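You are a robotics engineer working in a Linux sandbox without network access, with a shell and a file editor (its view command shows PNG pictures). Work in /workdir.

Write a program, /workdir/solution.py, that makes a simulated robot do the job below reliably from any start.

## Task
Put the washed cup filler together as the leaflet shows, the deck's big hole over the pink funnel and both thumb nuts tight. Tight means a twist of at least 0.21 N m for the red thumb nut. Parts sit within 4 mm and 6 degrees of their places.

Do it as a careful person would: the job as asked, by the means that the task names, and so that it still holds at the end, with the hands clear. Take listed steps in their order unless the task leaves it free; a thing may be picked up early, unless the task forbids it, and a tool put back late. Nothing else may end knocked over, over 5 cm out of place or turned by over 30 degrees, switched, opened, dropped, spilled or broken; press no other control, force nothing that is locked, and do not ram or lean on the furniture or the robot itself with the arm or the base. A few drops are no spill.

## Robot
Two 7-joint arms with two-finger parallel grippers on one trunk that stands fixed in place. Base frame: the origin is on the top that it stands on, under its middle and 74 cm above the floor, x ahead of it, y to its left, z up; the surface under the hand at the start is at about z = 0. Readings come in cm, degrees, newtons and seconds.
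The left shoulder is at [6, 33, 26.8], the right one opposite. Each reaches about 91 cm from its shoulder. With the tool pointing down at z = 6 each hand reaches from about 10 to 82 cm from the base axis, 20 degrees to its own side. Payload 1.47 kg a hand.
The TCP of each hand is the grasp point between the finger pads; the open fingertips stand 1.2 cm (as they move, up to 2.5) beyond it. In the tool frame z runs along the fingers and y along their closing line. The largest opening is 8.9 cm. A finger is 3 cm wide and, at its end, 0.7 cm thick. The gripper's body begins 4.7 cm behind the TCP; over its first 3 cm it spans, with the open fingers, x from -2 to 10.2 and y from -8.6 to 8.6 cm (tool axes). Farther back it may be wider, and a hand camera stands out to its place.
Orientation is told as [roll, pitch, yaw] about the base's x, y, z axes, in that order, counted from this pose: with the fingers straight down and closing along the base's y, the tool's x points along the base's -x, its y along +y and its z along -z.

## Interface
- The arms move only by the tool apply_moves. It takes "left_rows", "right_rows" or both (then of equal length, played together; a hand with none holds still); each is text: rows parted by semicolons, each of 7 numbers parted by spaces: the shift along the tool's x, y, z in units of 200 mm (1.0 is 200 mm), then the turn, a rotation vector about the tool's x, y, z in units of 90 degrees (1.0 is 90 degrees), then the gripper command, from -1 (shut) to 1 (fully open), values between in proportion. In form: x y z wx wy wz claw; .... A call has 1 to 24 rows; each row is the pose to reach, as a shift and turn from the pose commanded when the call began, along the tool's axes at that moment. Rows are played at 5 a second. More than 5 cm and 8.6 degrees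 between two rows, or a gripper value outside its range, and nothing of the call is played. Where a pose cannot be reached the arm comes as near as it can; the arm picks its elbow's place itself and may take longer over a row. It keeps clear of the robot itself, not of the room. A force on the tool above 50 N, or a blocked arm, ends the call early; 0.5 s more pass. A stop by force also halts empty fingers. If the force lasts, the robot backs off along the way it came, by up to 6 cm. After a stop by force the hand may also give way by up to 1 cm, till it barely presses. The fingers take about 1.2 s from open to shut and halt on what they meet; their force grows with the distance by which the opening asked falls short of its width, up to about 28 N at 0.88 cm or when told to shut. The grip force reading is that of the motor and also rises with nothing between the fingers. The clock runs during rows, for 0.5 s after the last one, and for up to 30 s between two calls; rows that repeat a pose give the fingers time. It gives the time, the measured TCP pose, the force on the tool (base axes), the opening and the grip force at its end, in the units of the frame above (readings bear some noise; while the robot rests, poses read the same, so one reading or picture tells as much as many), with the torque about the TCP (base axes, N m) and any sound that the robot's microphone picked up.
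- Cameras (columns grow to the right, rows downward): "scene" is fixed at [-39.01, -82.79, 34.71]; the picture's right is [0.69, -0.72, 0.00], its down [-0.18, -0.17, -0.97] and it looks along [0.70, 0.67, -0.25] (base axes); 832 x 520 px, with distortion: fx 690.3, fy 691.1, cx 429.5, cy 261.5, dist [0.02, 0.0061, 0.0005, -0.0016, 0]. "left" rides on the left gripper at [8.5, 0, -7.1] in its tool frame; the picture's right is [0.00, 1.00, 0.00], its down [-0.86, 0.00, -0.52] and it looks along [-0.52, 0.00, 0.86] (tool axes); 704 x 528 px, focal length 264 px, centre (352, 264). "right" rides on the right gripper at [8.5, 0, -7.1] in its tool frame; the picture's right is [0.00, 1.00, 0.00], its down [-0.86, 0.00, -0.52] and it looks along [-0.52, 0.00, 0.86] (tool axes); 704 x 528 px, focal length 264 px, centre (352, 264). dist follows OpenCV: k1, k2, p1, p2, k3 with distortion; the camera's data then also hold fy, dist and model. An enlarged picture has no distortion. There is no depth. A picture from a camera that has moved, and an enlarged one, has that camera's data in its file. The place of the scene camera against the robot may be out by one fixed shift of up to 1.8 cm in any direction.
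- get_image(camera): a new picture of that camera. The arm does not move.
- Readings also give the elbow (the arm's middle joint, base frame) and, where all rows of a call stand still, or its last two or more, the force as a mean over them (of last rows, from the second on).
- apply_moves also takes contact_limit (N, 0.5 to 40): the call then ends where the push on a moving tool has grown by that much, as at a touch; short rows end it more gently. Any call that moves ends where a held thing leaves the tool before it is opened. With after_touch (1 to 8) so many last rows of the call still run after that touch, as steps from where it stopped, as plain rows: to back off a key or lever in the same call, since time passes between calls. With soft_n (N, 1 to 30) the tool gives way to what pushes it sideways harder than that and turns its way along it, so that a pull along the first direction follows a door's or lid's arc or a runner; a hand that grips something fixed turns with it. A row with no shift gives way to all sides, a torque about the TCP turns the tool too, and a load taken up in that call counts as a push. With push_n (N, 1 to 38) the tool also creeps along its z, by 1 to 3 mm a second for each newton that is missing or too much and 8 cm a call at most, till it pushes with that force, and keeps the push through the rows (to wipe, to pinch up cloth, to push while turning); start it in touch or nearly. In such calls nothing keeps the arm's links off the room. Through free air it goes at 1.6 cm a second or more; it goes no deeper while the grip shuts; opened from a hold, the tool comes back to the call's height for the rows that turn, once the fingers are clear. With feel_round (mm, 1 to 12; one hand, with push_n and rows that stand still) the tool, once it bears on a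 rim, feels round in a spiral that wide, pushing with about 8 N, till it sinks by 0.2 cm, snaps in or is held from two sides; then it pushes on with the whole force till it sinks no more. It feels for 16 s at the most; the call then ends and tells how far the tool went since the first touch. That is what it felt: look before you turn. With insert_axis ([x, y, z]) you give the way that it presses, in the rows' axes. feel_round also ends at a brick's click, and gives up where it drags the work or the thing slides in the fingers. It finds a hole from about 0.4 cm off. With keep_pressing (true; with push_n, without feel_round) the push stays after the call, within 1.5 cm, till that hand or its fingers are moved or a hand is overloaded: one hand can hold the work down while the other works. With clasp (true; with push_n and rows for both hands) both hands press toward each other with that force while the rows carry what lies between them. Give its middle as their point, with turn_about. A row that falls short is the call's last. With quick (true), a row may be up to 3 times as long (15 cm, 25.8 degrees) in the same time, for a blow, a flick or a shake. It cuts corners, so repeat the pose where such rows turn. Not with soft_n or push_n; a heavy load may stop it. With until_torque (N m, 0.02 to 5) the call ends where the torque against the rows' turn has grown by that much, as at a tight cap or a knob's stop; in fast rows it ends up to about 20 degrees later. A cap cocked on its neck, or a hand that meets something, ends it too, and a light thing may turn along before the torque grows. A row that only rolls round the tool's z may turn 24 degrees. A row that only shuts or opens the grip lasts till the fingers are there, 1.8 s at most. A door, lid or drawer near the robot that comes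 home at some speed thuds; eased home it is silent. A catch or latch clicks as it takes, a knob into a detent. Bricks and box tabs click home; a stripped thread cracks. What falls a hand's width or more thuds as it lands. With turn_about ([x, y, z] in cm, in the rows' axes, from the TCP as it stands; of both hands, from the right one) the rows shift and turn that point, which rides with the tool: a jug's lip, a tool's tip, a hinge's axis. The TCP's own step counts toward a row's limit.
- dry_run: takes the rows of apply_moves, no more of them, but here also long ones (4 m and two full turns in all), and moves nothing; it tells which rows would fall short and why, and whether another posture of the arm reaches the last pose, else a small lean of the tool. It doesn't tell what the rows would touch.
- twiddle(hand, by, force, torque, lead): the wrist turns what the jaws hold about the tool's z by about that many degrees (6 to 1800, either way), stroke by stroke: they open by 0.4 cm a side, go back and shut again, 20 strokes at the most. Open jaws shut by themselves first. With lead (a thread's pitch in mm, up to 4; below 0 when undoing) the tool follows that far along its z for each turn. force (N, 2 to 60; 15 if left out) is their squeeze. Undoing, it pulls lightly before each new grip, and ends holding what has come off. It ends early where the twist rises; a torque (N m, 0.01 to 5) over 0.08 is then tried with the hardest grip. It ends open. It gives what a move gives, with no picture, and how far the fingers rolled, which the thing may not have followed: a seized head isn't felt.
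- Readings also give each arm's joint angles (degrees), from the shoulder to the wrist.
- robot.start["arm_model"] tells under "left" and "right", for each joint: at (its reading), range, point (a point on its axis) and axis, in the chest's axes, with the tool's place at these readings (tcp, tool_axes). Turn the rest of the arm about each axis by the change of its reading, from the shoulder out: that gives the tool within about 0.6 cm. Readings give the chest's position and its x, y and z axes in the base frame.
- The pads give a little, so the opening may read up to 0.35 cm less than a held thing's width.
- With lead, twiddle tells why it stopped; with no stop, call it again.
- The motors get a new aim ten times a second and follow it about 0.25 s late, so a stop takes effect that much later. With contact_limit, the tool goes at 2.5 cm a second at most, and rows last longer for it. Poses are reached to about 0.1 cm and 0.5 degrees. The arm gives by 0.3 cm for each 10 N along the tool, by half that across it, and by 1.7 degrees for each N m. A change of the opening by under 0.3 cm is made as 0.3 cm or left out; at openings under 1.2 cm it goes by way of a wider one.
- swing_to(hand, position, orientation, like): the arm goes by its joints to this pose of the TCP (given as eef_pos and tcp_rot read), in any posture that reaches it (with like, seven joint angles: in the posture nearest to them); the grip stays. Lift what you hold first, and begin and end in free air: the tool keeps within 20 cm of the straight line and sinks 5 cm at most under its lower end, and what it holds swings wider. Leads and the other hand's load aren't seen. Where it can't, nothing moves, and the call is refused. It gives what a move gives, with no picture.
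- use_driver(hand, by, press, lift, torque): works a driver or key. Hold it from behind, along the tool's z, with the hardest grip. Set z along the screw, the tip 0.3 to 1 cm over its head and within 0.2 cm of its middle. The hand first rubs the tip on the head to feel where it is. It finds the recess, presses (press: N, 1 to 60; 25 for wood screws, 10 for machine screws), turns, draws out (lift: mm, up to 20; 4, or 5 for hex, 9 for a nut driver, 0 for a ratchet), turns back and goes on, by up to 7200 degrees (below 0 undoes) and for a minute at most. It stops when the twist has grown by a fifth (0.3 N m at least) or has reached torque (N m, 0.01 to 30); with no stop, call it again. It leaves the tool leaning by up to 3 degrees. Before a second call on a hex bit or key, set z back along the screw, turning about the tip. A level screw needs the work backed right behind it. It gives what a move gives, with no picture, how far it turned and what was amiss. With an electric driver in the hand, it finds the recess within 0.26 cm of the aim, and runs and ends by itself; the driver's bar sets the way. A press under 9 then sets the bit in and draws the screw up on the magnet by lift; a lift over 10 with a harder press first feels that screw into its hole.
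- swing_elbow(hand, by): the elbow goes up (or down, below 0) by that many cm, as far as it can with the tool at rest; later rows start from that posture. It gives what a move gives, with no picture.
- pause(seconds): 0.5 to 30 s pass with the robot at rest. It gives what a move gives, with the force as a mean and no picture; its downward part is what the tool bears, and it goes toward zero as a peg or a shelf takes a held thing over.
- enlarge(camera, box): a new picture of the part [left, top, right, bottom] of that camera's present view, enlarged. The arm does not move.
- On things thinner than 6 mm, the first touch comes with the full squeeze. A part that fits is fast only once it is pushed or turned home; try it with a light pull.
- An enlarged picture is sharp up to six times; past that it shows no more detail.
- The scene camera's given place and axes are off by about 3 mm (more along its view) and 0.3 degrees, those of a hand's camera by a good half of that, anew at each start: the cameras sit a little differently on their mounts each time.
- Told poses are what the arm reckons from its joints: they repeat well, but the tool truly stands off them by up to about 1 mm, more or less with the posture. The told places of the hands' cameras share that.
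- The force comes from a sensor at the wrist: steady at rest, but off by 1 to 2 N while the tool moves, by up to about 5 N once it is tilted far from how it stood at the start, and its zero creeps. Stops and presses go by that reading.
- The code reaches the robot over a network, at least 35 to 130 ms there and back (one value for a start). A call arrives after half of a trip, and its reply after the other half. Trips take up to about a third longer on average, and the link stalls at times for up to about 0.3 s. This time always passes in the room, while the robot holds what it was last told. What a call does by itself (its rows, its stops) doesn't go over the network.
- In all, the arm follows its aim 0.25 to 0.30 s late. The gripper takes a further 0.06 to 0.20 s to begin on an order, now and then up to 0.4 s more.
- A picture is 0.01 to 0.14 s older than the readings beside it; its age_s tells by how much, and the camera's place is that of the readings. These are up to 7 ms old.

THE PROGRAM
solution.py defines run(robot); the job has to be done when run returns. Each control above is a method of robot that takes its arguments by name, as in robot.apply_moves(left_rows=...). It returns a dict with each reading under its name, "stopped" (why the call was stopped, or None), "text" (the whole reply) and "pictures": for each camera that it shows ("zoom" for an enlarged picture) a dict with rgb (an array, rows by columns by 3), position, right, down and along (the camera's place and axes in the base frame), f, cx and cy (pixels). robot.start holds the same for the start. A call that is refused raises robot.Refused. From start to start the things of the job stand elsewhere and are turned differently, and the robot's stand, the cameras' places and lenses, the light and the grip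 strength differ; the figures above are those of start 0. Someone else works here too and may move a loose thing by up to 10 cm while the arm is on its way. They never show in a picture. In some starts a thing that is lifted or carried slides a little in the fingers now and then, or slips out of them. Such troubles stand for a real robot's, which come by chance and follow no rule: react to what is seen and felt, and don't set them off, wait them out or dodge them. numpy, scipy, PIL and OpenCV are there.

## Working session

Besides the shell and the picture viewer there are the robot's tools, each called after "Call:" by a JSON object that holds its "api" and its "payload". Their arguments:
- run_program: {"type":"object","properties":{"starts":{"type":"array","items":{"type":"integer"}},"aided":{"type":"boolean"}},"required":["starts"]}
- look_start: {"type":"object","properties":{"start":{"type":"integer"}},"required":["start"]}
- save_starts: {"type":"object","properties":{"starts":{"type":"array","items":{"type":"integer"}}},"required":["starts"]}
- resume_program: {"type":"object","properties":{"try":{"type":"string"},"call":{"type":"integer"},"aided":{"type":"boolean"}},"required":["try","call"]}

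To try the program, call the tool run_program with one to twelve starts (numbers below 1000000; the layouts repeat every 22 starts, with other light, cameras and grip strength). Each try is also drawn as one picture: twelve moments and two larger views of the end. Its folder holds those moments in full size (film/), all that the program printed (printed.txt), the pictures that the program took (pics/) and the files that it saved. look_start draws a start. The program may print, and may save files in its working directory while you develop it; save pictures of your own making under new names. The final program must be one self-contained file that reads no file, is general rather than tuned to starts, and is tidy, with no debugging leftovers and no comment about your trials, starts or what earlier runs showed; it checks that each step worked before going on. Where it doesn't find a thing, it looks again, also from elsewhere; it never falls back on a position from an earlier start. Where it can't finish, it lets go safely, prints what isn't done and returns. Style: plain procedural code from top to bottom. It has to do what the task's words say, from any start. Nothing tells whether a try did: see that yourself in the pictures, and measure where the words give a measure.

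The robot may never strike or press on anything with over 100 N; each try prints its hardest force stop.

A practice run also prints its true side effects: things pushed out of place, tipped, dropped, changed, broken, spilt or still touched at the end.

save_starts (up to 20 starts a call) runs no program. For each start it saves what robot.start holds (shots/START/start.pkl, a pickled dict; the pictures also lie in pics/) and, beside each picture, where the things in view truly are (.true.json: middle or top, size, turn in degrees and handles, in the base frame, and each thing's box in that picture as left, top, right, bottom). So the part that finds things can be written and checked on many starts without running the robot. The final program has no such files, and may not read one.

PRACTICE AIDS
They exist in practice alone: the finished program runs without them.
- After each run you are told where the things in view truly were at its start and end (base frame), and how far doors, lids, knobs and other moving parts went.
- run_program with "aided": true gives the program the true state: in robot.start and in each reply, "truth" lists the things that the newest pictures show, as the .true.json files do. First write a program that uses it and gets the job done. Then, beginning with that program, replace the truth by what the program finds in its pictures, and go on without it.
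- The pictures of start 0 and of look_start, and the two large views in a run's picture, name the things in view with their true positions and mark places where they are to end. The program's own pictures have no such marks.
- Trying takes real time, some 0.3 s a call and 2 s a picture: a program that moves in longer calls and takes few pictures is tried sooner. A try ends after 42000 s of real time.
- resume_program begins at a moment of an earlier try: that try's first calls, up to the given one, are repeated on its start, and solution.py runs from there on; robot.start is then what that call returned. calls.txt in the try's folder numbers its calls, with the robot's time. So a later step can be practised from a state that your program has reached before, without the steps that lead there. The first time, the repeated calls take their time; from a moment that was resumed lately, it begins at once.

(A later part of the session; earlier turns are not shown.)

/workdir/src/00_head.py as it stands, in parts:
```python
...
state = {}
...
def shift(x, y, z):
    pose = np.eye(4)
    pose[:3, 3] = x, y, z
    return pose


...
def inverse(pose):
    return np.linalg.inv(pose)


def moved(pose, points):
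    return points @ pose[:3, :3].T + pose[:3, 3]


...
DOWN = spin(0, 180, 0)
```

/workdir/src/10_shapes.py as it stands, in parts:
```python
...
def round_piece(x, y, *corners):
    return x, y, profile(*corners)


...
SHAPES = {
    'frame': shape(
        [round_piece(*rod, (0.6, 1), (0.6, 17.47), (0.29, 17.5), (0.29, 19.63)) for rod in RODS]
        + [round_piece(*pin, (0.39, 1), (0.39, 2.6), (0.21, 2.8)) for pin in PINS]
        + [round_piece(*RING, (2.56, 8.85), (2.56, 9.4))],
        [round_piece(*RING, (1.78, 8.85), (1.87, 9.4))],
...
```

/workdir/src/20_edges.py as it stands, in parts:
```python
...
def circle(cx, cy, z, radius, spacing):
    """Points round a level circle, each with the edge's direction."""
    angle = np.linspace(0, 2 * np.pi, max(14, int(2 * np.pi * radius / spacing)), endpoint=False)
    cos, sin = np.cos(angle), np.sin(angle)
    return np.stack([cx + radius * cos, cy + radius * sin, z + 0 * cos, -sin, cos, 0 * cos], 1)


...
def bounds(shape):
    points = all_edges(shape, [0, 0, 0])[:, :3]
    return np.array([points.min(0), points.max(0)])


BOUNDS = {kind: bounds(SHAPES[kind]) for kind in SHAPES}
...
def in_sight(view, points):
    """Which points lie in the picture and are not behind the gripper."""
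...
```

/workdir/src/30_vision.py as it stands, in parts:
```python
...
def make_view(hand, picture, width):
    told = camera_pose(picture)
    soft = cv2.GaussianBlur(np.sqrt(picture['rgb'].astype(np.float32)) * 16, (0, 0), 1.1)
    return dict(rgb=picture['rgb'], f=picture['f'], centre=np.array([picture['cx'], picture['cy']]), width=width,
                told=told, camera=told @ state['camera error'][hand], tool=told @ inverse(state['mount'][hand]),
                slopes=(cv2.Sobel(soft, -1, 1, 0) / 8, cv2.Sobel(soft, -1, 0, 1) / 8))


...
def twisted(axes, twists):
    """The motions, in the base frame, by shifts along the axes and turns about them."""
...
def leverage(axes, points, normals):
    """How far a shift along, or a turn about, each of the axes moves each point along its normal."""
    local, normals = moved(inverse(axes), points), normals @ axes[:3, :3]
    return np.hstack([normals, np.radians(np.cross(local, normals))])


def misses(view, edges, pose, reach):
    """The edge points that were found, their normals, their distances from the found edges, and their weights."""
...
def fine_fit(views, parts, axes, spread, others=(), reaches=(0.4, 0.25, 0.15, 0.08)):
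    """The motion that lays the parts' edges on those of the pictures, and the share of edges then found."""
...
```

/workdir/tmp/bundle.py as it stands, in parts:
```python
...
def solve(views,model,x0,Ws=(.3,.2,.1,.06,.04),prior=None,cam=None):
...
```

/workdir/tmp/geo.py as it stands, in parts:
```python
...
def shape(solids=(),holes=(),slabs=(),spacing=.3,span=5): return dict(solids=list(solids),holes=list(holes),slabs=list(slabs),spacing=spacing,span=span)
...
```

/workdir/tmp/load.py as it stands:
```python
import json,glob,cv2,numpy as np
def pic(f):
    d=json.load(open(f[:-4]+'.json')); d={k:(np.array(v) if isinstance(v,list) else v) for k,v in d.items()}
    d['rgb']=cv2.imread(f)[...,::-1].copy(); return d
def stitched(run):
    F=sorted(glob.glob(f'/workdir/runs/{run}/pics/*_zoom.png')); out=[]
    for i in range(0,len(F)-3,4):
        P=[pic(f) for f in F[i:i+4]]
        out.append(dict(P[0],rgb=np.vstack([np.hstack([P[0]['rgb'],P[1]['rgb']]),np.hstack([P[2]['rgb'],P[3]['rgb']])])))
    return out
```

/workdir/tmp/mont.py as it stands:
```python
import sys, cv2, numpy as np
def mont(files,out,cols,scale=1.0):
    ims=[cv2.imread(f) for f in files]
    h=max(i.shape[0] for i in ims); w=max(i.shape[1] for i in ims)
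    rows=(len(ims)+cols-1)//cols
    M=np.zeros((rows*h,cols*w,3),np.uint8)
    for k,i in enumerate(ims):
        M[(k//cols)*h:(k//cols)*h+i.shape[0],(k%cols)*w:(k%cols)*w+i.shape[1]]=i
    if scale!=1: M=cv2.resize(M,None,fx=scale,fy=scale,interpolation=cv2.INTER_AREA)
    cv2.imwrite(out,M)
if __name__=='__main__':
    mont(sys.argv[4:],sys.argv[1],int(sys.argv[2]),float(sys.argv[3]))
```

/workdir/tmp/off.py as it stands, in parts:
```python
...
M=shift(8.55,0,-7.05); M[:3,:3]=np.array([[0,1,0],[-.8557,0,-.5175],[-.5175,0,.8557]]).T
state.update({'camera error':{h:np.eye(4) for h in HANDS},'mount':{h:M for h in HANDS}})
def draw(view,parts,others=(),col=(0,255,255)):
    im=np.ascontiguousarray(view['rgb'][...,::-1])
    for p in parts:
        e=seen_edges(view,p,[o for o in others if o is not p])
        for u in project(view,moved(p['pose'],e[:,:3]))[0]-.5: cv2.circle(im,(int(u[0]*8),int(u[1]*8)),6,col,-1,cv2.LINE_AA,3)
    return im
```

```bash
cd /workdir; for s in 0 3 4 6; do echo "#### $s"; sed 's/\[v[0-9]*\]//g' runs/016_start$s/log.txt | grep -v likely | cut -c1-420; done
```

```text
#### 0
== bridge 35
calibrated right [-0.05  0.26  0.12 -0.11 -0.01 -0.13] [ 27.82 -13.05] 0.04 score 0.79
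grasp right cost 1.3 lean 0 pick [ 26. -45. 118.] put [ 34.  36. 216.] yaw 180
   before grasp [ 24.12 -51.33  -0.02] moved [0.42 0.13] fit 0.91
   width 5.6 28.0 [-0.2, 0.2, 0.3]
   lifted 5.6 [-0.1, 0.0, -1.0]
   in hand [-0.12  0.01  0.04] [ 0.5 -0.  -0. ] fit 0.85
   assembly [ 27.83 -13.02  -0.04] 0.03 fit 0.83
   in hand [-0. -0.  0.] [ 0. -0.  0.] fit 0.82
   local [ 0.03 -0.01 -0.  ] fit 0.81
   stopped: stopped in row 15 (right hand): the force on the tool changed by as much as was asked; the commanded pose now lies on the row's line, as far along as the tool got [-0.4, -0.2, 0.3]
   inserted, left [-0.02  0.01  0.  ] [-0.4, -0.2, 0.3] [0.01, 0.02, 0.0]
   released [-0.1, 0.0, -0.1]
   check [ 0.02 -0.02 -0.  ] [ 0.2 -0.2  0.1] fit 0.96
== nut 78
grasp right cost 5.9 lean 18 pick [ 63.  59. 149.] put [ 29.  42. 142.] yaw -100
   before grasp [38.31 21.66 -0.01] moved [0.55 0.  ] fit 0.96
   width 2.75 28.0 [0.5, 0.1, -0.1]
   lifted 2.75 [0.5, 0.1, -0.2]
   in hand [-0.07  0.01  0.16] [-0.3 -0.4  1.1] fit 0.88
   assembly [ 27.83 -13.05  -0.03] 0.18 fit 0.92
   in hand [0. 0. 0.] [0.7 0.1 0.3] fit 0.85
   local [0.03 0.01 0.  ] fit 0.92
   stopped: stopped in row 7 (right hand): the force on the tool changed by as much as was asked; the commanded pose now lies on the row's line, as far along as the tool got [-0.6, -0.6, -0.4]
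   inserted, left [-0.04 -0.04  0.84] [-0.6, -0.6, -0.4] [-0.08, 0.12, 0.02]
time: 118.8 | left_eef_pos: [27.2, 54.17, 37.92] | left_tcp_rot: [0.0, 0.0, -145.1] | left_force: [0.2, 0.3, 0.3] | left_wrist_torque: [-0.05, 0.04, -0.01] | left_grip_width: 8.88 | left_grip_force: 0.0 | left_joint angles: [-29.1, -34.2, -10.5, 122.1, -5.9, 91.6, -3.2] | left_elbow: [-5.09, 27.9, 53.9] | right_eef_pos: [27.72, -14.98, 22.97] | right_tcp_rot: [-16.7, 3.7, -179.2] | right_force: [0.6, -0.4, 0.3] | rig
['stopped', 'text', 'time', 'chest position', 'chest axes', 'fingers rolled', 'strokes', 'pictures'] the grip shut on nothing [ 27.72 -14.98  22.97]
   released [0.5, 0.1, -0.2]
   check [-0.31  0.13  0.21] [-0.   1.7  0. ] fit 0.94
== nut 123
calibrated left [ 0.04 -0.06  0.05  0.17 -0.14  0.2 ] [ 27.78 -13.03] 0.05 score 0.76
grasp left cost 6.1 lean 10 pick [ 30.  -9. 169.] put [ 56. -55. 135.] yaw 80
   before grasp [36.51 28.13 -0.01] moved [0.29 0.  ] fit 0.93
   width 2.88 27.6 [0.1, 0.3, 0.4]
   lifted 2.88 [0.3, 0.4, 0.0]
   in hand [-0.34 -0.03  0.2 ] [-0.2 -2.7 -0.3] fit 0.91
   assembly [ 27.82 -13.02  -0.02] -0.01 fit 0.75
   in hand [ 0.02 -0.   -0.01] [-0.2  0.4 -0.1] fit 0.94
   local [0.05 0.03 0.01] fit 0.80
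   stopped: stopped in row 9 (left hand): the force on the tool changed by as much as was asked; the commanded pose now lies on the row's line, as far along as the tool got [0.3, 0.3, 0.7]
   inserted, left [0.04 0.07 0.96] [0.3, 0.3, 0.7] [-0.01, 0.07, -0.03]
time: 182.9 | left_eef_pos: [38.22, -12.69, 22.42] | left_tcp_rot: [12.0, 2.9, 160.0] | left_force: [0.3, 0.3, 0.2] | left_mean force: [0.34, 0.26, 0.15] | left_wrist_torque: [-0.05, 0.05, -0.03] | left_grip_width: 0.0 | left_grip_force: 22.2 | left_joint angles: [52.9, 10.9, -1.1, 106.9, 10.9, 53.9, 25.8] | left_elbow: [12.48, 24.52, 54.62] | right_eef_pos: [27.24, -54.18, 37.95] | right_tcp_rot: [0.0, -0.2, 99.9] |
['stopped', 'text', 'time', 'chest position', 'chest axes', 'heard', 'fingers rolled', 'strokes', 'pictures'] the grip shut on nothing [ 38.22 -12.69  22.42]
   released [0.3, 0.3, 0.1]
   check [0.14 1.42 2.69] [-8.2  1.2 -0. ] fit 0.39
== hopper 187
grasp right cost 0.6 lean 0 pick [ 37. -24. 266.] put [ 28.  36. 266.] yaw 130
   before grasp [ 44.13 -49.64  -0.03] moved [0.37 0.  ] fit 0.90
   width 0.77 28.2 [0.2, 0.1, 0.5]
   lifted 0.77 [-0.2, 0.2, -0.9]
   in hand [-0.1   0.25  0.08] [0.1 0.2 0.7] fit 0.83
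   assembly [ 27.95 -12.99  -0.04] 0.62 fit 0.62
   in hand [0.01 0.01 0.  ] [0.  0.1 0. ] fit 0.84
   stopped: stopped in row 15 (right hand): the force on the tool changed by as much as was asked; the commanded pose now lies on the row's line, as far along as the tool got [-0.4, 0.0, 0.4]
   inserted, left [ 0.07 -0.04  0.06] [-0.4, 0.0, 0.4] [-0.01, -0.04, 0.0]
   released [-0.1, 0.1, 0.1]
   reckon 0.05 0.71
   check [ 0.04 -0.1   0.03] [-0.1  0.  -0. ] fit 0.88
#### 3
== bridge 33
calibrated right [ 0.1   0.11 -0.1  -0.02  0.1  -0.08] [ 32.78 -18.01] -0.05 score 0.86
grasp right cost 1.6 lean 0 pick [ 25. -59. 128.] put [ 36.  25. 205.] yaw 180
   before grasp [ 19.01 -55.11  -0.04] moved [0.33 0.07] fit 0.93
   width 5.61 27.1 [0.0, -0.2, 0.2]
   lifted 5.61 [0.2, 0.0, -0.7]
   in hand [-0.01  0.01  0.01] [-0.2 -0.   0.1] fit 0.91
   assembly [ 32.78 -17.97  -0.05] -0.04 fit 0.93
   in hand [ 0. -0.  0.] [-0.  0.  0.] fit 0.89
   local [ 0.    0.01 -0.  ] fit 0.85
   stopped: stopped in row 15 (right hand): the force on the tool changed by as much as was asked; the commanded pose now lies on the row's line, as far along as the tool got [-0.3, 0.3, 0.5]
   inserted, left [-0.07  0.02  0.05] [-0.3, 0.3, 0.5] [-0.03, -0.05, 0.0]
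   released [-0.2, 0.2, 0.0]
   check [-0.08  0.02  0.05] [-0.   0.4  0.2] fit 0.96
== nut 78
grasp right cost 5.6 lean 18 pick [ 59.  56. 136.] put [ 30.  28. 128.] yaw -100
   before grasp [38.63 16.22 -0.04] moved [0.24 0.  ] fit 0.93
   width 2.84 27.3 [-0.4, -0.4, 0.4]
   lifted 2.84 [-0.2, -0.4, 0.2]
   in hand [-0.14  0.01  0.15] [ 0.  -0.5 -1. ] fit 0.90
   assembly [ 32.79 -18.    -0.06] 0.03 fit 0.92
   in hand [-0.02  0.    0.02] [ 0.2 -0.7  0.1] fit 0.93
   local [-0.04  0.01  0.01] fit 0.93
   stopped: stopped in row 7 (right hand): the force on the tool changed by as much as was asked; the commanded pose now lies on the row's line, as far along as the tool got [-0.5, -0.4, 0.3]
   inserted, left [ 0.06 -0.02  0.86] [-0.5, -0.4, 0.3] [0.02, -0.09, -0.04]
time: 119.9 | left_eef_pos: [27.15, 54.13, 37.93] | left_tcp_rot: [0.3, 0.0, -145.0] | left_force: [0.2, 0.6, 0.1] | left_mean force: [0.06, 0.59, 0.01] | left_wrist_torque: [-0.1, 0.03, -0.01] | left_grip_width: 8.89 | left_grip_force: 0.0 | left_joint angles: [-26.6, -34.5, -12.3, 122.1, -6.6, 91.8, -2.1] | left_elbow: [-5.6, 28.51, 53.91] | right_eef_pos: [32.63, -19.66, 23.07] | right_tcp_rot: [-18.5, 3.3, 178.8]
['stopped', 'text', 'time', 'chest position', 'chest axes', 'fingers rolled', 'strokes', 'pictures'] the grip shut on nothing [ 32.63 -19.66  23.07]
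   released [-0.5, -0.3, 0.4]
   check [-0.28  0.1   0.23] [-0.9  2.1  0. ] fit 0.90
== nut 124
   reckon 0.2 0.24
calibrated left [-0.12  0.22 -0.01 -0.08 -0.06 -0.15] [ 32.73 -17.94] -0.06 score 0.76
grasp left cost 6.9 lean 10 pick [ 33. -14. 124.] put [ 63. -54. 134.] yaw 80
   before grasp [37.72 24.75 -0.01] moved [0.31 0.  ] fit 0.94
   width 2.79 27.4 [0.4, 0.5, 1.2]
   lifted 2.79 [-0.2, 0.4, -0.3]
   in hand [-0.25  0.06  0.14] [ 0.4 -1.5  0.7] fit 0.84
   assembly [ 32.7  -17.91  -0.05] 0.19 fit 0.55
   in hand [ 0.04 -0.   -0.04] [-0.1  0.9 -0. ] fit 0.81
   local [-0.   -0.01 -0.  ] fit 0.44
   stopped: stopped in row 9 (left hand): the force on the tool changed by as much as was asked; the commanded pose now lies on the row's line, as far along as the tool got [-0.1, -0.2, 0.8]
   inserted, left [-0.01  0.07  0.43] [-0.1, -0.2, 0.8] [-0.05, -0.06, 0.01]
time: 226.2 | left_eef_pos: [43.27, -17.69, 21.92] | left_tcp_rot: [-9.6, -2.7, -30.4] | left_force: [-0.1, 0.2, -0.3] | left_mean force: [-0.7, 0.51, -0.39] | left_wrist_torque: [-0.04, -0.01, 0.0] | left_grip_width: 4.16 | left_grip_force: 0.1 | left_joint angles: [19.2, 33.7, 43.2, 83.6, -16.4, 64.5, -148.5] | left_elbow: [23.2, 23.2, 49.11] | right_eef_pos: [27.16, -54.17, 38.07] | right_tcp_rot: [0.3, 0.0, 112.0
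['stopped', 'text', 'time', 'chest position', 'chest axes', 'fingers rolled', 'strokes', 'pictures'] None [ 43.27 -17.69  21.92]
time: 288.9 | left_eef_pos: [43.24, -17.63, 22.01] | left_tcp_rot: [-8.6, -5.6, -50.0] | left_force: [-0.4, 0.7, -0.3] | left_mean force: [-0.28, 0.52, -0.57] | left_wrist_torque: [-0.11, -0.06, 0.02] | left_grip_width: 4.31 | left_grip_force: 0.1 | left_joint angles: [14.3, 36.7, 50.8, 83.1, -21.7, 66.1, -165.4] | left_elbow: [24.6, 24.1, 48.3] | right_eef_pos: [27.16, -54.17, 38.07] | right_tcp_rot: [0.3, 0.0, 112.
['stopped', 'text', 'time', 'chest position', 'chest axes', 'fingers rolled', 'strokes', 'pictures'] None [ 43.24 -17.63  22.01]
time: 316.4 | left_eef_pos: [43.59, -17.44, 22.58] | left_tcp_rot: [-4.9, 8.5, 43.3] | left_force: [0.1, 0.2, -0.3] | left_wrist_torque: [-0.04, 0.0, 0.0] | left_grip_width: 0.0 | left_grip_force: 22.6 | left_joint angles: [25.4, 31.1, 33.9, 82.3, -10.0, 65.3, -78.2] | left_elbow: [21.8, 22.28, 49.7] | right_eef_pos: [27.16, -54.17, 38.07] | right_tcp_rot: [0.3, 0.0, 112.0] | right_force: [0.3, 0.0, 0.0] | right_wris
['stopped', 'text', 'time', 'chest position', 'chest axes', 'fingers rolled', 'strokes', 'pictures'] the grip shut on nothing [ 43.59 -17.44  22.58]
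   released [0.1, 0.0, -0.5]
   check [ 0.27 -0.2   0.08] [-4.2  0.4  0.1] fit 0.96
== hopper 322
grasp right cost 0.7 lean 0 pick [ 42. -26. 284.] put [ 31.  27. 286.] yaw 101
   before grasp [ 47.88 -55.13  -0.05] moved [0.23 0.  ] fit 0.90
   width 0.77 27.9 [1.0, -0.2, 0.9]
   lifted 0.77 [0.2, -0.1, -0.9]
   in hand [-0.04  0.25  0.07] [ 0.  -0.2  0.3] fit 0.84
   assembly [ 32.9  -17.78  -0.04] -0.94 fit 0.48
   in hand [ 0.01  0.   -0.01] [-0.1  0.  -0. ] fit 0.83
   stopped: stopped in row 6 (right hand): the force on the tool changed by as much as was asked; the commanded pose now lies on the row's line, as far along as the tool got [0.0, 0.0, 0.1]
   inserted, left [ 0.13 -0.05  2.1 ] [0.0, 0.0, 0.1] [0.0, 0.01, 0.0]
   released [0.2, -0.2, 0.2]
   check [0.54 0.37 0.42] [-2.3 -4.1 -0.1] fit 0.21
#### 4
== bridge 35
calibrated right [ 0.18  0.03 -0.2  -0.05 -0.04 -0.03] [ 29.08 -12.69] -0.06 score 0.82
grasp right cost 1.7 lean 0 pick [ 22. -52. 112.] put [ 35.  36. 216.] yaw 180
   before grasp [ 19.26 -50.53  -0.01] moved [0.26 0.  ] fit 0.88
   width 5.6 26.7 [0.0, 0.3, 0.0]
   lifted 5.6 [-0.3, -0.1, -0.8]
   in hand [ 0.03  0.01 -0.05] [-0.  -0.1  0. ] fit 0.91
   assembly [ 29.1  -12.72  -0.02] -0.06 fit 0.88
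   in hand [-0. -0.  0.] [ 0.1 -0.  -0. ] fit 0.89
   local [0.01 0.01 0.  ] fit 0.87
   inserted, left [0.05 0.01 0.04] [-1.9, -0.3, 4.0] [-0.15, 0.04, 0.03]
   released [-0.6, 0.7, -0.5]
   check [0.06 0.02 0.05] [ 0.1 -0.2 -0.1] fit 0.97
== nut 81
calibrated left [-0.16  0.09 -0.06  0.15  0.02 -0.09] [ 29.1  -12.72] -0.09 score 0.75
grasp left cost 6.1 lean 0 pick [ 34. -20. 180.] put [ 51. -63. 153.] yaw 90
   before grasp [38.06 20.95 -0.04] moved [0.14 0.  ] fit 0.91
   width 2.75 27.0 [-0.4, 0.5, 0.1]
   lifted 2.75 [-0.1, 0.4, -0.3]
   in hand [-0.49  0.01  0.3 ] [ 0.3 -2.1  0.1] fit 0.81
   assembly [ 29.08 -12.64   0.03] 0.33 fit 0.71
   in hand [ 0.06 -0.01 -0.06] [0.1 0.7 0.2] fit 0.82
   local [ 0.01  0.06 -0.  ] fit 0.65
   stopped: stopped in row 8 (left hand): the force on the tool changed by as much as was asked; the commanded pose now lies on the row's line, as far along as the tool got [-0.4, 0.4, 0.3]
   inserted, left [ 0.04 -0.04  0.89] [-0.4, 0.4, 0.3] [-0.08, -0.06, 0.01]
time: 181.5 | left_eef_pos: [29.06, -12.76, 22.16] | left_tcp_rot: [-0.8, 0.0, -39.9] | left_force: [-0.3, 0.3, 0.0] | left_mean force: [-0.22, 0.31, 0.05] | left_wrist_torque: [-0.06, -0.06, 0.0] | left_grip_width: 4.19 | left_grip_force: 0.1 | left_joint angles: [25.8, 10.5, 39.7, 108.1, -6.6, 63.7, -151.8] | left_elbow: [12.89, 25.89, 54.89] | right_eef_pos: [27.35, -54.22, 38.05] | right_tcp_rot: [-0.2, 0.2, 99.2
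['stopped', 'text', 'time', 'chest position', 'chest axes', 'fingers rolled', 'strokes', 'pictures'] None [ 29.06 -12.76  22.16]
time: 243.8 | left_eef_pos: [29.08, -12.8, 21.94] | left_tcp_rot: [-0.2, 0.0, -40.6] | left_force: [-0.2, 0.4, 0.4] | left_mean force: [-0.3, 0.27, 0.35] | left_wrist_torque: [-0.06, -0.04, 0.0] | left_grip_width: 4.19 | left_grip_force: 0.1 | left_joint angles: [22.3, 11.6, 44.0, 107.9, -8.7, 63.9, -151.1] | left_elbow: [13.5, 26.01, 54.69] | right_eef_pos: [27.35, -54.22, 38.05] | right_tcp_rot: [-0.2, 0.2, 99.2] |
['stopped', 'text', 'time', 'chest position', 'chest axes', 'fingers rolled', 'strokes', 'pictures'] None [ 29.08 -12.8   21.94]
time: 279.5 | left_eef_pos: [29.09, -12.77, 21.86] | left_tcp_rot: [-0.1, 0.3, 3.7] | left_force: [-0.1, 0.0, 0.1] | left_mean force: [-0.14, 0.09, 0.14] | left_wrist_torque: [-0.01, -0.02, -0.01] | left_grip_width: 4.16 | left_grip_force: 0.0 | left_joint angles: [20.9, 12.0, 45.5, 107.9, -9.1, 64.0, -106.5] | left_elbow: [13.71, 26.1, 54.69] | right_eef_pos: [27.35, -54.22, 38.05] | right_tcp_rot: [-0.2, 0.2, 99.2]
['stopped', 'text', 'time', 'chest position', 'chest axes', 'fingers rolled', 'strokes', 'pictures'] the twist at the wrist rose to the torque asked for [ 29.09 -12.77  21.86]
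   released [-0.2, 0.0, 0.1]
   check [ 0.07 -0.39  0.5 ] [-5.1  1.5  0.1] fit 0.94
== nut 284
grasp left cost 6.0 lean 10 pick [ 34.  -3. 133.] put [ 56. -53. 134.] yaw 80
   before grasp [40.11 30.79 -0.03] moved [0.04 0.  ] fit 0.97
   width 2.8 26.5 [-0.7, 0.4, 0.8]
   lifted 2.8 [-0.4, 0.4, 0.2]
   in hand [-0.24 -0.01  0.35] [-0.1  0.3 -0.7] fit 0.90
   assembly [ 29.09 -12.61   0.06] 0.35 fit 0.71
   in hand [-0.08  0.    0.07] [ 0.  -1.  -0.6] fit 0.86
   local [ 0.03 -0.02  0.  ] fit 0.88
   stopped: stopped in row 8 (left hand): the force on the tool changed by as much as was asked; the commanded pose now lies on the row's line, as far along as the tool got [-1.2, 0.5, 0.2]
   inserted, left [0.04 0.03 0.78] [-1.2, 0.5, 0.2] [-0.02, -0.09, 0.0]
time: 327.1 | left_eef_pos: [39.89, -11.97, 23.12] | left_tcp_rot: [6.9, 8.5, 119.6] | left_force: [-0.8, 0.5, 0.3] | left_mean force: [-0.1, 0.6, 1.37] | left_wrist_torque: [-0.05, -0.11, 0.0] | left_grip_width: 0.0 | left_grip_force: 21.6 | left_joint angles: [16.9, 15.1, 36.7, 103.2, -1.1, 57.2, -8.3] | left_elbow: [16.32, 26.6, 54.03] | right_eef_pos: [27.35, -54.22, 38.05] | right_tcp_rot: [-0.2, 0.2, 99.2] | ri
['stopped', 'text', 'time', 'chest position', 'chest axes', 'fingers rolled', 'strokes', 'pictures'] the grip shut on nothing [ 39.89 -11.97  23.12]
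   released [-0.6, 0.1, 0.3]
   check [-0.1  -0.12  0.32] [1.4 1.8 0. ] fit 0.91
== hopper 332
grasp right cost 0.8 lean 0 pick [ 33. -23. 297.] put [ 30.  38. 288.] yaw 111
   before grasp [ 39.82 -50.43   0.01] moved [0.27 0.  ] fit 0.88
   width 0.77 26.8 [0.3, -0.1, 0.1]
   lifted 0.77 [0.0, 0.0, -1.2]
   in hand [-0.02  0.24  0.05] [0.  0.3 0.7] fit 0.87
   assembly [ 29.12 -12.64   0.06] 0.11 fit 0.68
   in hand [ 0.01  0.   -0.02] [-0.2  0.1 -0. ] fit 0.85
   inserted, left [ 0.01 -0.02  0.02] [-0.8, -0.8, 2.4] [-0.03, 0.03, 0.01]
   released [-0.3, 0.1, 0.4]
   check [ 0.07 -0.08  0.05] [-0.1 -0.2  0. ] fit 0.88
#### 6
== bridge 33
TROUBLE no way was found to take the bridge to its place
== bridge 33
TROUBLE no way was found to take the bridge to its place
== bridge 33
TROUBLE no way was found to take the bridge to its place
```

View /workdir/runs/016_start3/film.png

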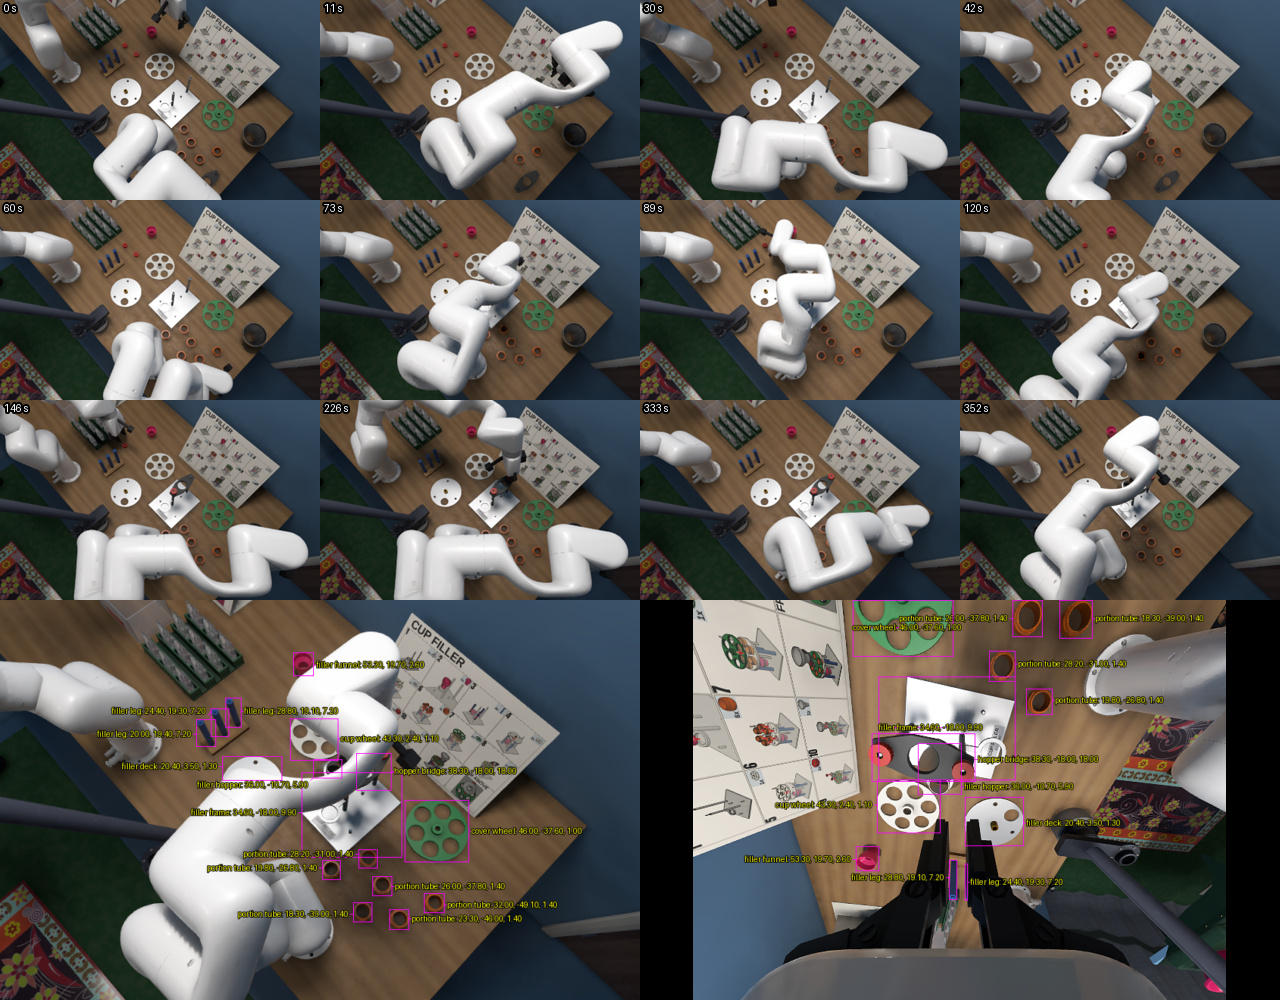

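```bash
cd /workdir && grep -n "twiddle" runs/016_start4/calls.txt | cut -c1-300; grep -n "nut" -A12 runs/016_start4/log.txt | grep -o "\[v[0-9]*\].\{0,20\}" | tail -32 | tr '\n' ';'; ls runs/016_start4/pics | wc -l; ls runs/016_start4/pics | tail -30 | tr '\n' ' '
```

```text
81:81 181.5 s twiddle
82:82 243.8 s twiddle
83:83 279.5 s twiddle
103:103 327.1 s twiddle
[v15]   nut [38.2 21. ] l;[v16]   hopper [ 39.9 -50;[v17]   bridge [ 19.4 -50;[v18]   funnel [46.1 26.2;[v19]   leg [26.4 26.1] l;[v20]   leg [30.6 24.8] l;[v21]   leg [22.1 27.4] l;[v22]   nut [40.1 30.8] l;[v23][v24][v25]grasp righ;[v26]   before grasp [ 19;[v27]   in hand [ 0.03  0;[v28]   assembly [ 29.1  ;[v29]   in hand [-0. -0. ;[v30]   inserted, left [0;[v32][v33][v34]grasp left;[v35]   before grasp [38.;[v36]   in hand [-0.49  0;[v37]   assembly [ 29.08 ;[v38]   in hand [ 0.06 -0;[v39]   stopped: stopped ;[v41]   before grasp [40.;[v42]   in hand [-0.24 -0;[v43]   assembly [ 29.09 ;[v44]   in hand [-0.08  0;[v45]   stopped: stopped ;108
085_zoom.json 085_zoom.png 092_zoom.json 092_zoom.png 093_zoom.json 093_zoom.png 095_zoom.json 095_zoom.png 108_zoom.json 108_zoom.png 112_zoom.json 112_zoom.png 119_zoom.json 119_zoom.png 120_zoom.json 120_zoom.png 122_zoom.json 122_zoom.png 130_zoom.json 130_zoom.png 136_zoom.json 136_zoom.png 143_zoom.json 143_zoom.png 144_zoom.json 144_zoom.png 147_zoom.json 147_zoom.png 154_zoom.json 154_zoom.png 
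```

```bash
cd /workdir/runs/016_start4 && python3 ../../tmp/mont.py ../../tmp/m1.png 3 0.75 v035.jpg v036.jpg v038.jpg v040.jpg v042.jpg v044.jpg
```

```text
(no output)
```

View /workdir/tmp/m1.png

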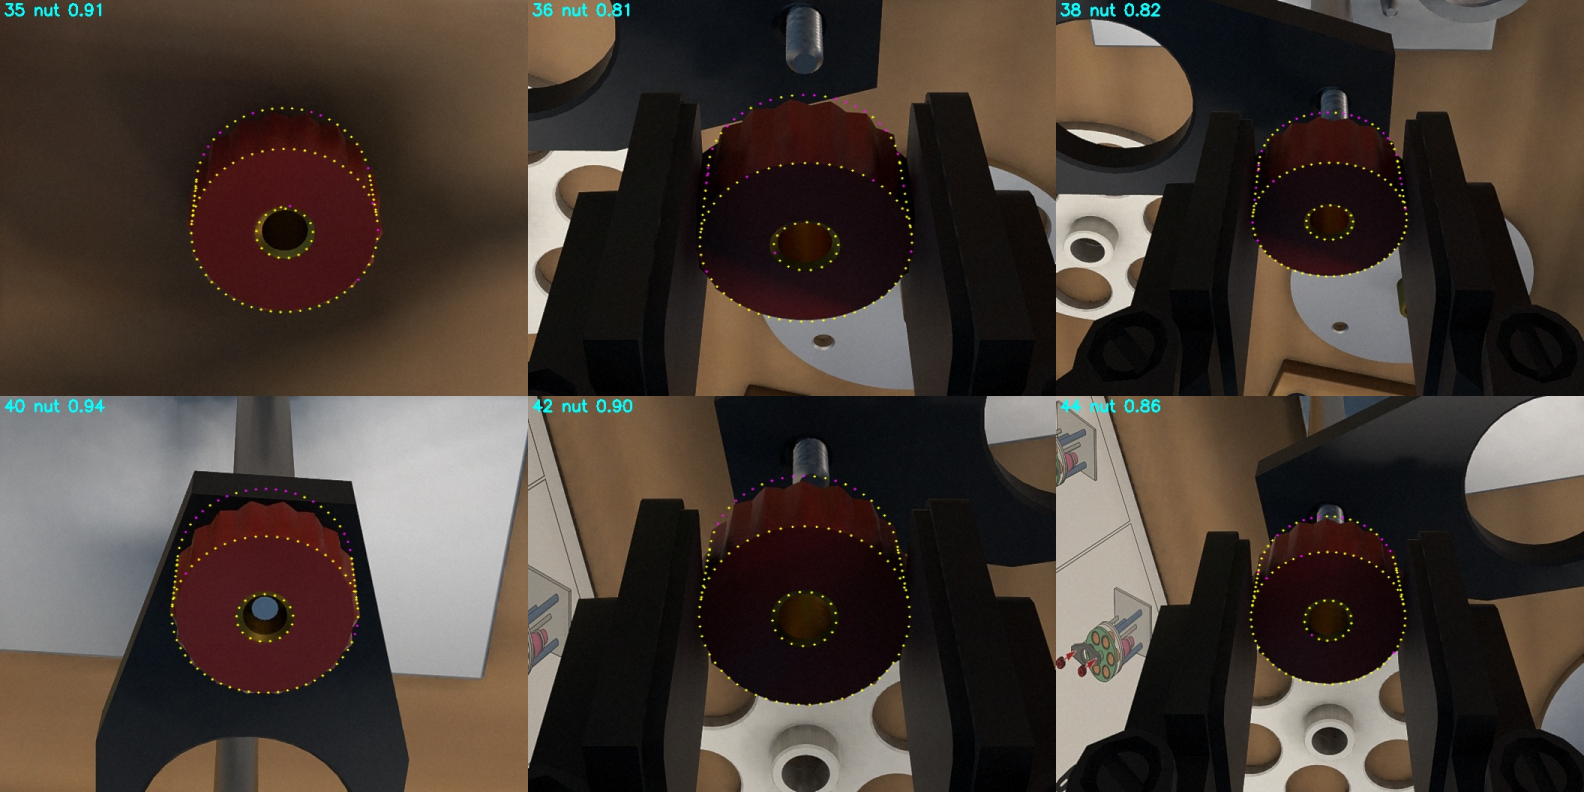

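```bash
cd /workdir && python3 - <<'EOF'
import json,glob
seen=set()
for f in glob.glob('shots/0/pics/*.true.json'):
    for t in json.load(open(f))['things']:
        if t['name'] not in seen: seen.add(t['name']); print({k:v for k,v in t.items() if k not in('box',)})
EOF
sed -n 60,82p runs/016_start4/calls.txt | tr '\n' ';'; ls runs/016_start4/pics/*.png | sed 's/.*\///' | tr '\n' ' '; cat runs/016_start4/pics/085_zoom.json
```

```text
{'name': 'filler frame', 'centre': [29.4, -13.0, 9.9], 'size': [17.0, 20.8, 19.7], 'yaw': -90.0, 'tilt': 0, 'foot_top_z': [0.0, 19.7]}
{'name': 'filler funnel', 'centre': [49.1, 25.9, 2.6], 'size': [5.4, 5.1, 5.2], 'yaw': -72.0, 'tilt': 0, 'foot_top_z': [0.0, 5.2]}
{'name': 'filler leg', 'centre': [18.1, 25.9, 7.2], 'size': [1.8, 1.8, 12.0], 'yaw': -107.0, 'tilt': 0, 'foot_top_z': [1.2, 13.2]}
{'name': 'filler deck', 'centre': [24.3, 8.5, 1.3], 'size': [15.8, 15.8, 2.6], 'yaw': -50.0, 'tilt': 0, 'foot_top_z': [0.0, 2.6]}
{'name': 'cup wheel', 'centre': [43.0, 9.0, 1.1], 'size': [15.8, 15.8, 2.1], 'yaw': -78.0, 'tilt': 0, 'foot_top_z': [0.0, 2.1]}
{'name': 'portion tube', 'centre': [17.3, -31.9, 1.4], 'size': [4.3, 4.1, 2.9], 'yaw': -117.0, 'tilt': 0, 'foot_top_z': [0.0, 2.9]}
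{'name': 'cover wheel', 'centre': [41.0, -32.6, 1.0], 'size': [15.8, 15.8, 2.0], 'yaw': -65.0, 'tilt': 0, 'foot_top_z': [0.0, 2.0]}
{'name': 'hopper bridge', 'centre': [24.1, -51.3, 0.5], 'size': [5.6, 13.2, 1.0], 'yaw': -72.0, 'tilt': 0, 'foot_top_z': [0.0, 1.0]}
{'name': 'filler hopper', 'centre': [44.1, -49.6, 4.9], 'size': [10.6, 10.1, 9.8], 'yaw': -94.0, 'tilt': 0, 'foot_top_z': [0.0, 9.8]}
{'name': 'red thumb nut', 'centre': [38.3, 21.7, 0.8], 'size': [2.9, 2.8, 1.5], 'yaw': 92.0, 'tilt': 0, 'foot_top_z': [0.0, 1.5]}
60 90.0 s apply_moves;61 91.8 s apply_moves;62 91.8 s enlarge;63 94.8 s apply_moves;64 94.8 s enlarge;65 97.7 s apply_moves;66 97.7 s enlarge;67 98.1 s dry_run;68 102.9 s apply_moves;69 103.0 s enlarge;70 103.9 s apply_moves;71 106.3 s apply_moves;72 107.7 s apply_moves;73 109.3 s apply_moves;74 113.3 s apply_moves;75 113.4 s enlarge;76 113.6 s enlarge;77 114.6 s apply_moves;78 114.7 s enlarge;79 115.8 s apply_moves;80 118.1 s apply_moves;81 181.5 s twiddle;82 243.8 s twiddle;000_left.png 000_right.png 000_scene.png 005_zoom.png 006_zoom.png 007_zoom.png 008_zoom.png 009_zoom.png 011_zoom.png 012_zoom.png 013_zoom.png 014_zoom.png 015_zoom.png 016_zoom.png 017_zoom.png 018_zoom.png 019_zoom.png 020_zoom.png 021_zoom.png 022_zoom.png 024_zoom.png 025_zoom.png 029_zoom.png 030_zoom.png 031_zoom.png 033_zoom.png 034_zoom.png 035_zoom.png 042_zoom.png 044_zoom.png 047_zoom.png 051_zoom.png 059_zoom.png 060_zoom.png 062_zoom.png 069_zoom.png 076_zoom.png 078_zoom.png 081_zoom.png 085_zoom.png 092_zoom.png 093_zoom.png 095_zoom.png 108_zoom.png 112_zoom.png 119_zoom.png 120_zoom.png 122_zoom.png 130_zoom.png 136_zoom.png 143_zoom.png 144_zoom.png 147_zoom.png 154_zoom.png {"position": [46.2, 18.15, 16.65], "right": [-0.3433, -0.9393, 0.0032], "down": [-0.8019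, 0.2949, 0.5196], "along": [-0.4889, 0.1758, -0.8544], "f": 1580.8, "cx": 355.0, "cy": 366.0, "age_s": 0.046}
```

```bash
cd /workdir && cat > tmp/t3.py <<'EOF'
from off import *
from scipy.optimize import least_squares
def show(*a): pass
def V(run,n,err,w):
    state['camera error']['left']=twisted(np.eye(4),err)[0]
    return make_view('left',pic(f'/workdir/runs/{run}/pics/{n:03d}_zoom.png'),w)
err=[-0.16,0.09,-0.06,0.15,0.02,-0.09]
ims=[]
SHAPES['nut']=shape([round_piece(0,0,(0.7,0),(0.7,0.45),(1.38,0.45),(1.38,1.5))],[round_piece(0,0,(0.33,0),(0.42,1.5))],spacing=0.1)
BOUNDS['nut']=bounds(SHAPES['nut'])
for n,w,pose in ((85,4.4,lambda v:shift(38.1,20.9,0)),(92,2.75,lambda v:v['tool']@shift(0,0,2.727)@DOWN),(95,2.75,lambda v:v['tool']@shift(0,0,2.727)@DOWN),(108,3.5,lambda v:shift(29.05,-12.7,18.5))):
    v=V('016_start4',n,err,w); p=pose(v)
    # top rim and hole only: free x,y,z -> apparent position
    for r in (1.34,1.36,1.38,1.40):
        e=circle(0,0,1.5,r,0.05); e=e[in_sight(v,moved(p,e[:,:3]))]
        tw=np.zeros(6); st=1/np.square([1,1,1,1e-4,1e-4,1e-4])
        for reach in np.repeat((.25,.15,.08,.05),3):
            P,N,D,W=misses(v,e,twisted(p,tw)[0]@p,reach); L=leverage(p,P,N)
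            tw=tw-np.linalg.solve(L.T@(L*W[:,None])+np.diag(st),L.T@(W*D)+st*tw)
        print(n,r,tw[:3],np.std(D).round(3))
    m,s=fine_fit([v],[dict(kind='nut',pose=p)],p,[.3,.3,.01,0,0,0]); print('  whole',(inverse(p)@m@p)[:3,3],s)
    ims.append(draw(v,[dict(kind='nut',pose=m@p)]))
cv2.imwrite('/workdir/tmp/m1.png',np.vstack([np.hstack(ims[:2]),np.hstack(ims[2:])]))
EOF
cd tmp && python3 t3.py
```

```text
85 1.34 [0.09 0.   0.15] 0.007
85 1.36 [-0.03  0.04 -0.08] 0.008
85 1.38 [-0.15  0.08 -0.3 ] 0.006
85 1.4 [-0.26  0.12 -0.53] 0.007
  whole [ 0.02 -0.01  0.  ] 0.903954802259887
92 1.34 [-0.01 -0.03  0.12] 0.004
92 1.36 [ 0.12 -0.03 -0.  ] 0.008
92 1.38 [ 0.25 -0.03 -0.13] 0.006
92 1.4 [ 0.37 -0.03 -0.25] 0.007
  whole [ 0.11 -0.03 -0.  ] 0.9252873563218391
95 1.34 [-0.   -0.03  0.12] 0.006
95 1.36 [ 0.12 -0.03 -0.  ] 0.008
95 1.38 [ 0.25 -0.03 -0.13] 0.006
95 1.4 [ 0.38 -0.03 -0.25] 0.007
  whole [ 0.1  -0.04  0.  ] 0.896551724137931
108 1.34 [-0.04 -0.07  0.2 ] 0.009
108 1.36 [ 0.09 -0.06 -0.03] 0.009
108 1.38 [ 0.21 -0.05 -0.27] 0.009
108 1.4 [ 0.34 -0.04 -0.51] 0.008
  whole [ 0.07 -0.06 -0.  ] 0.8820224719101124
```

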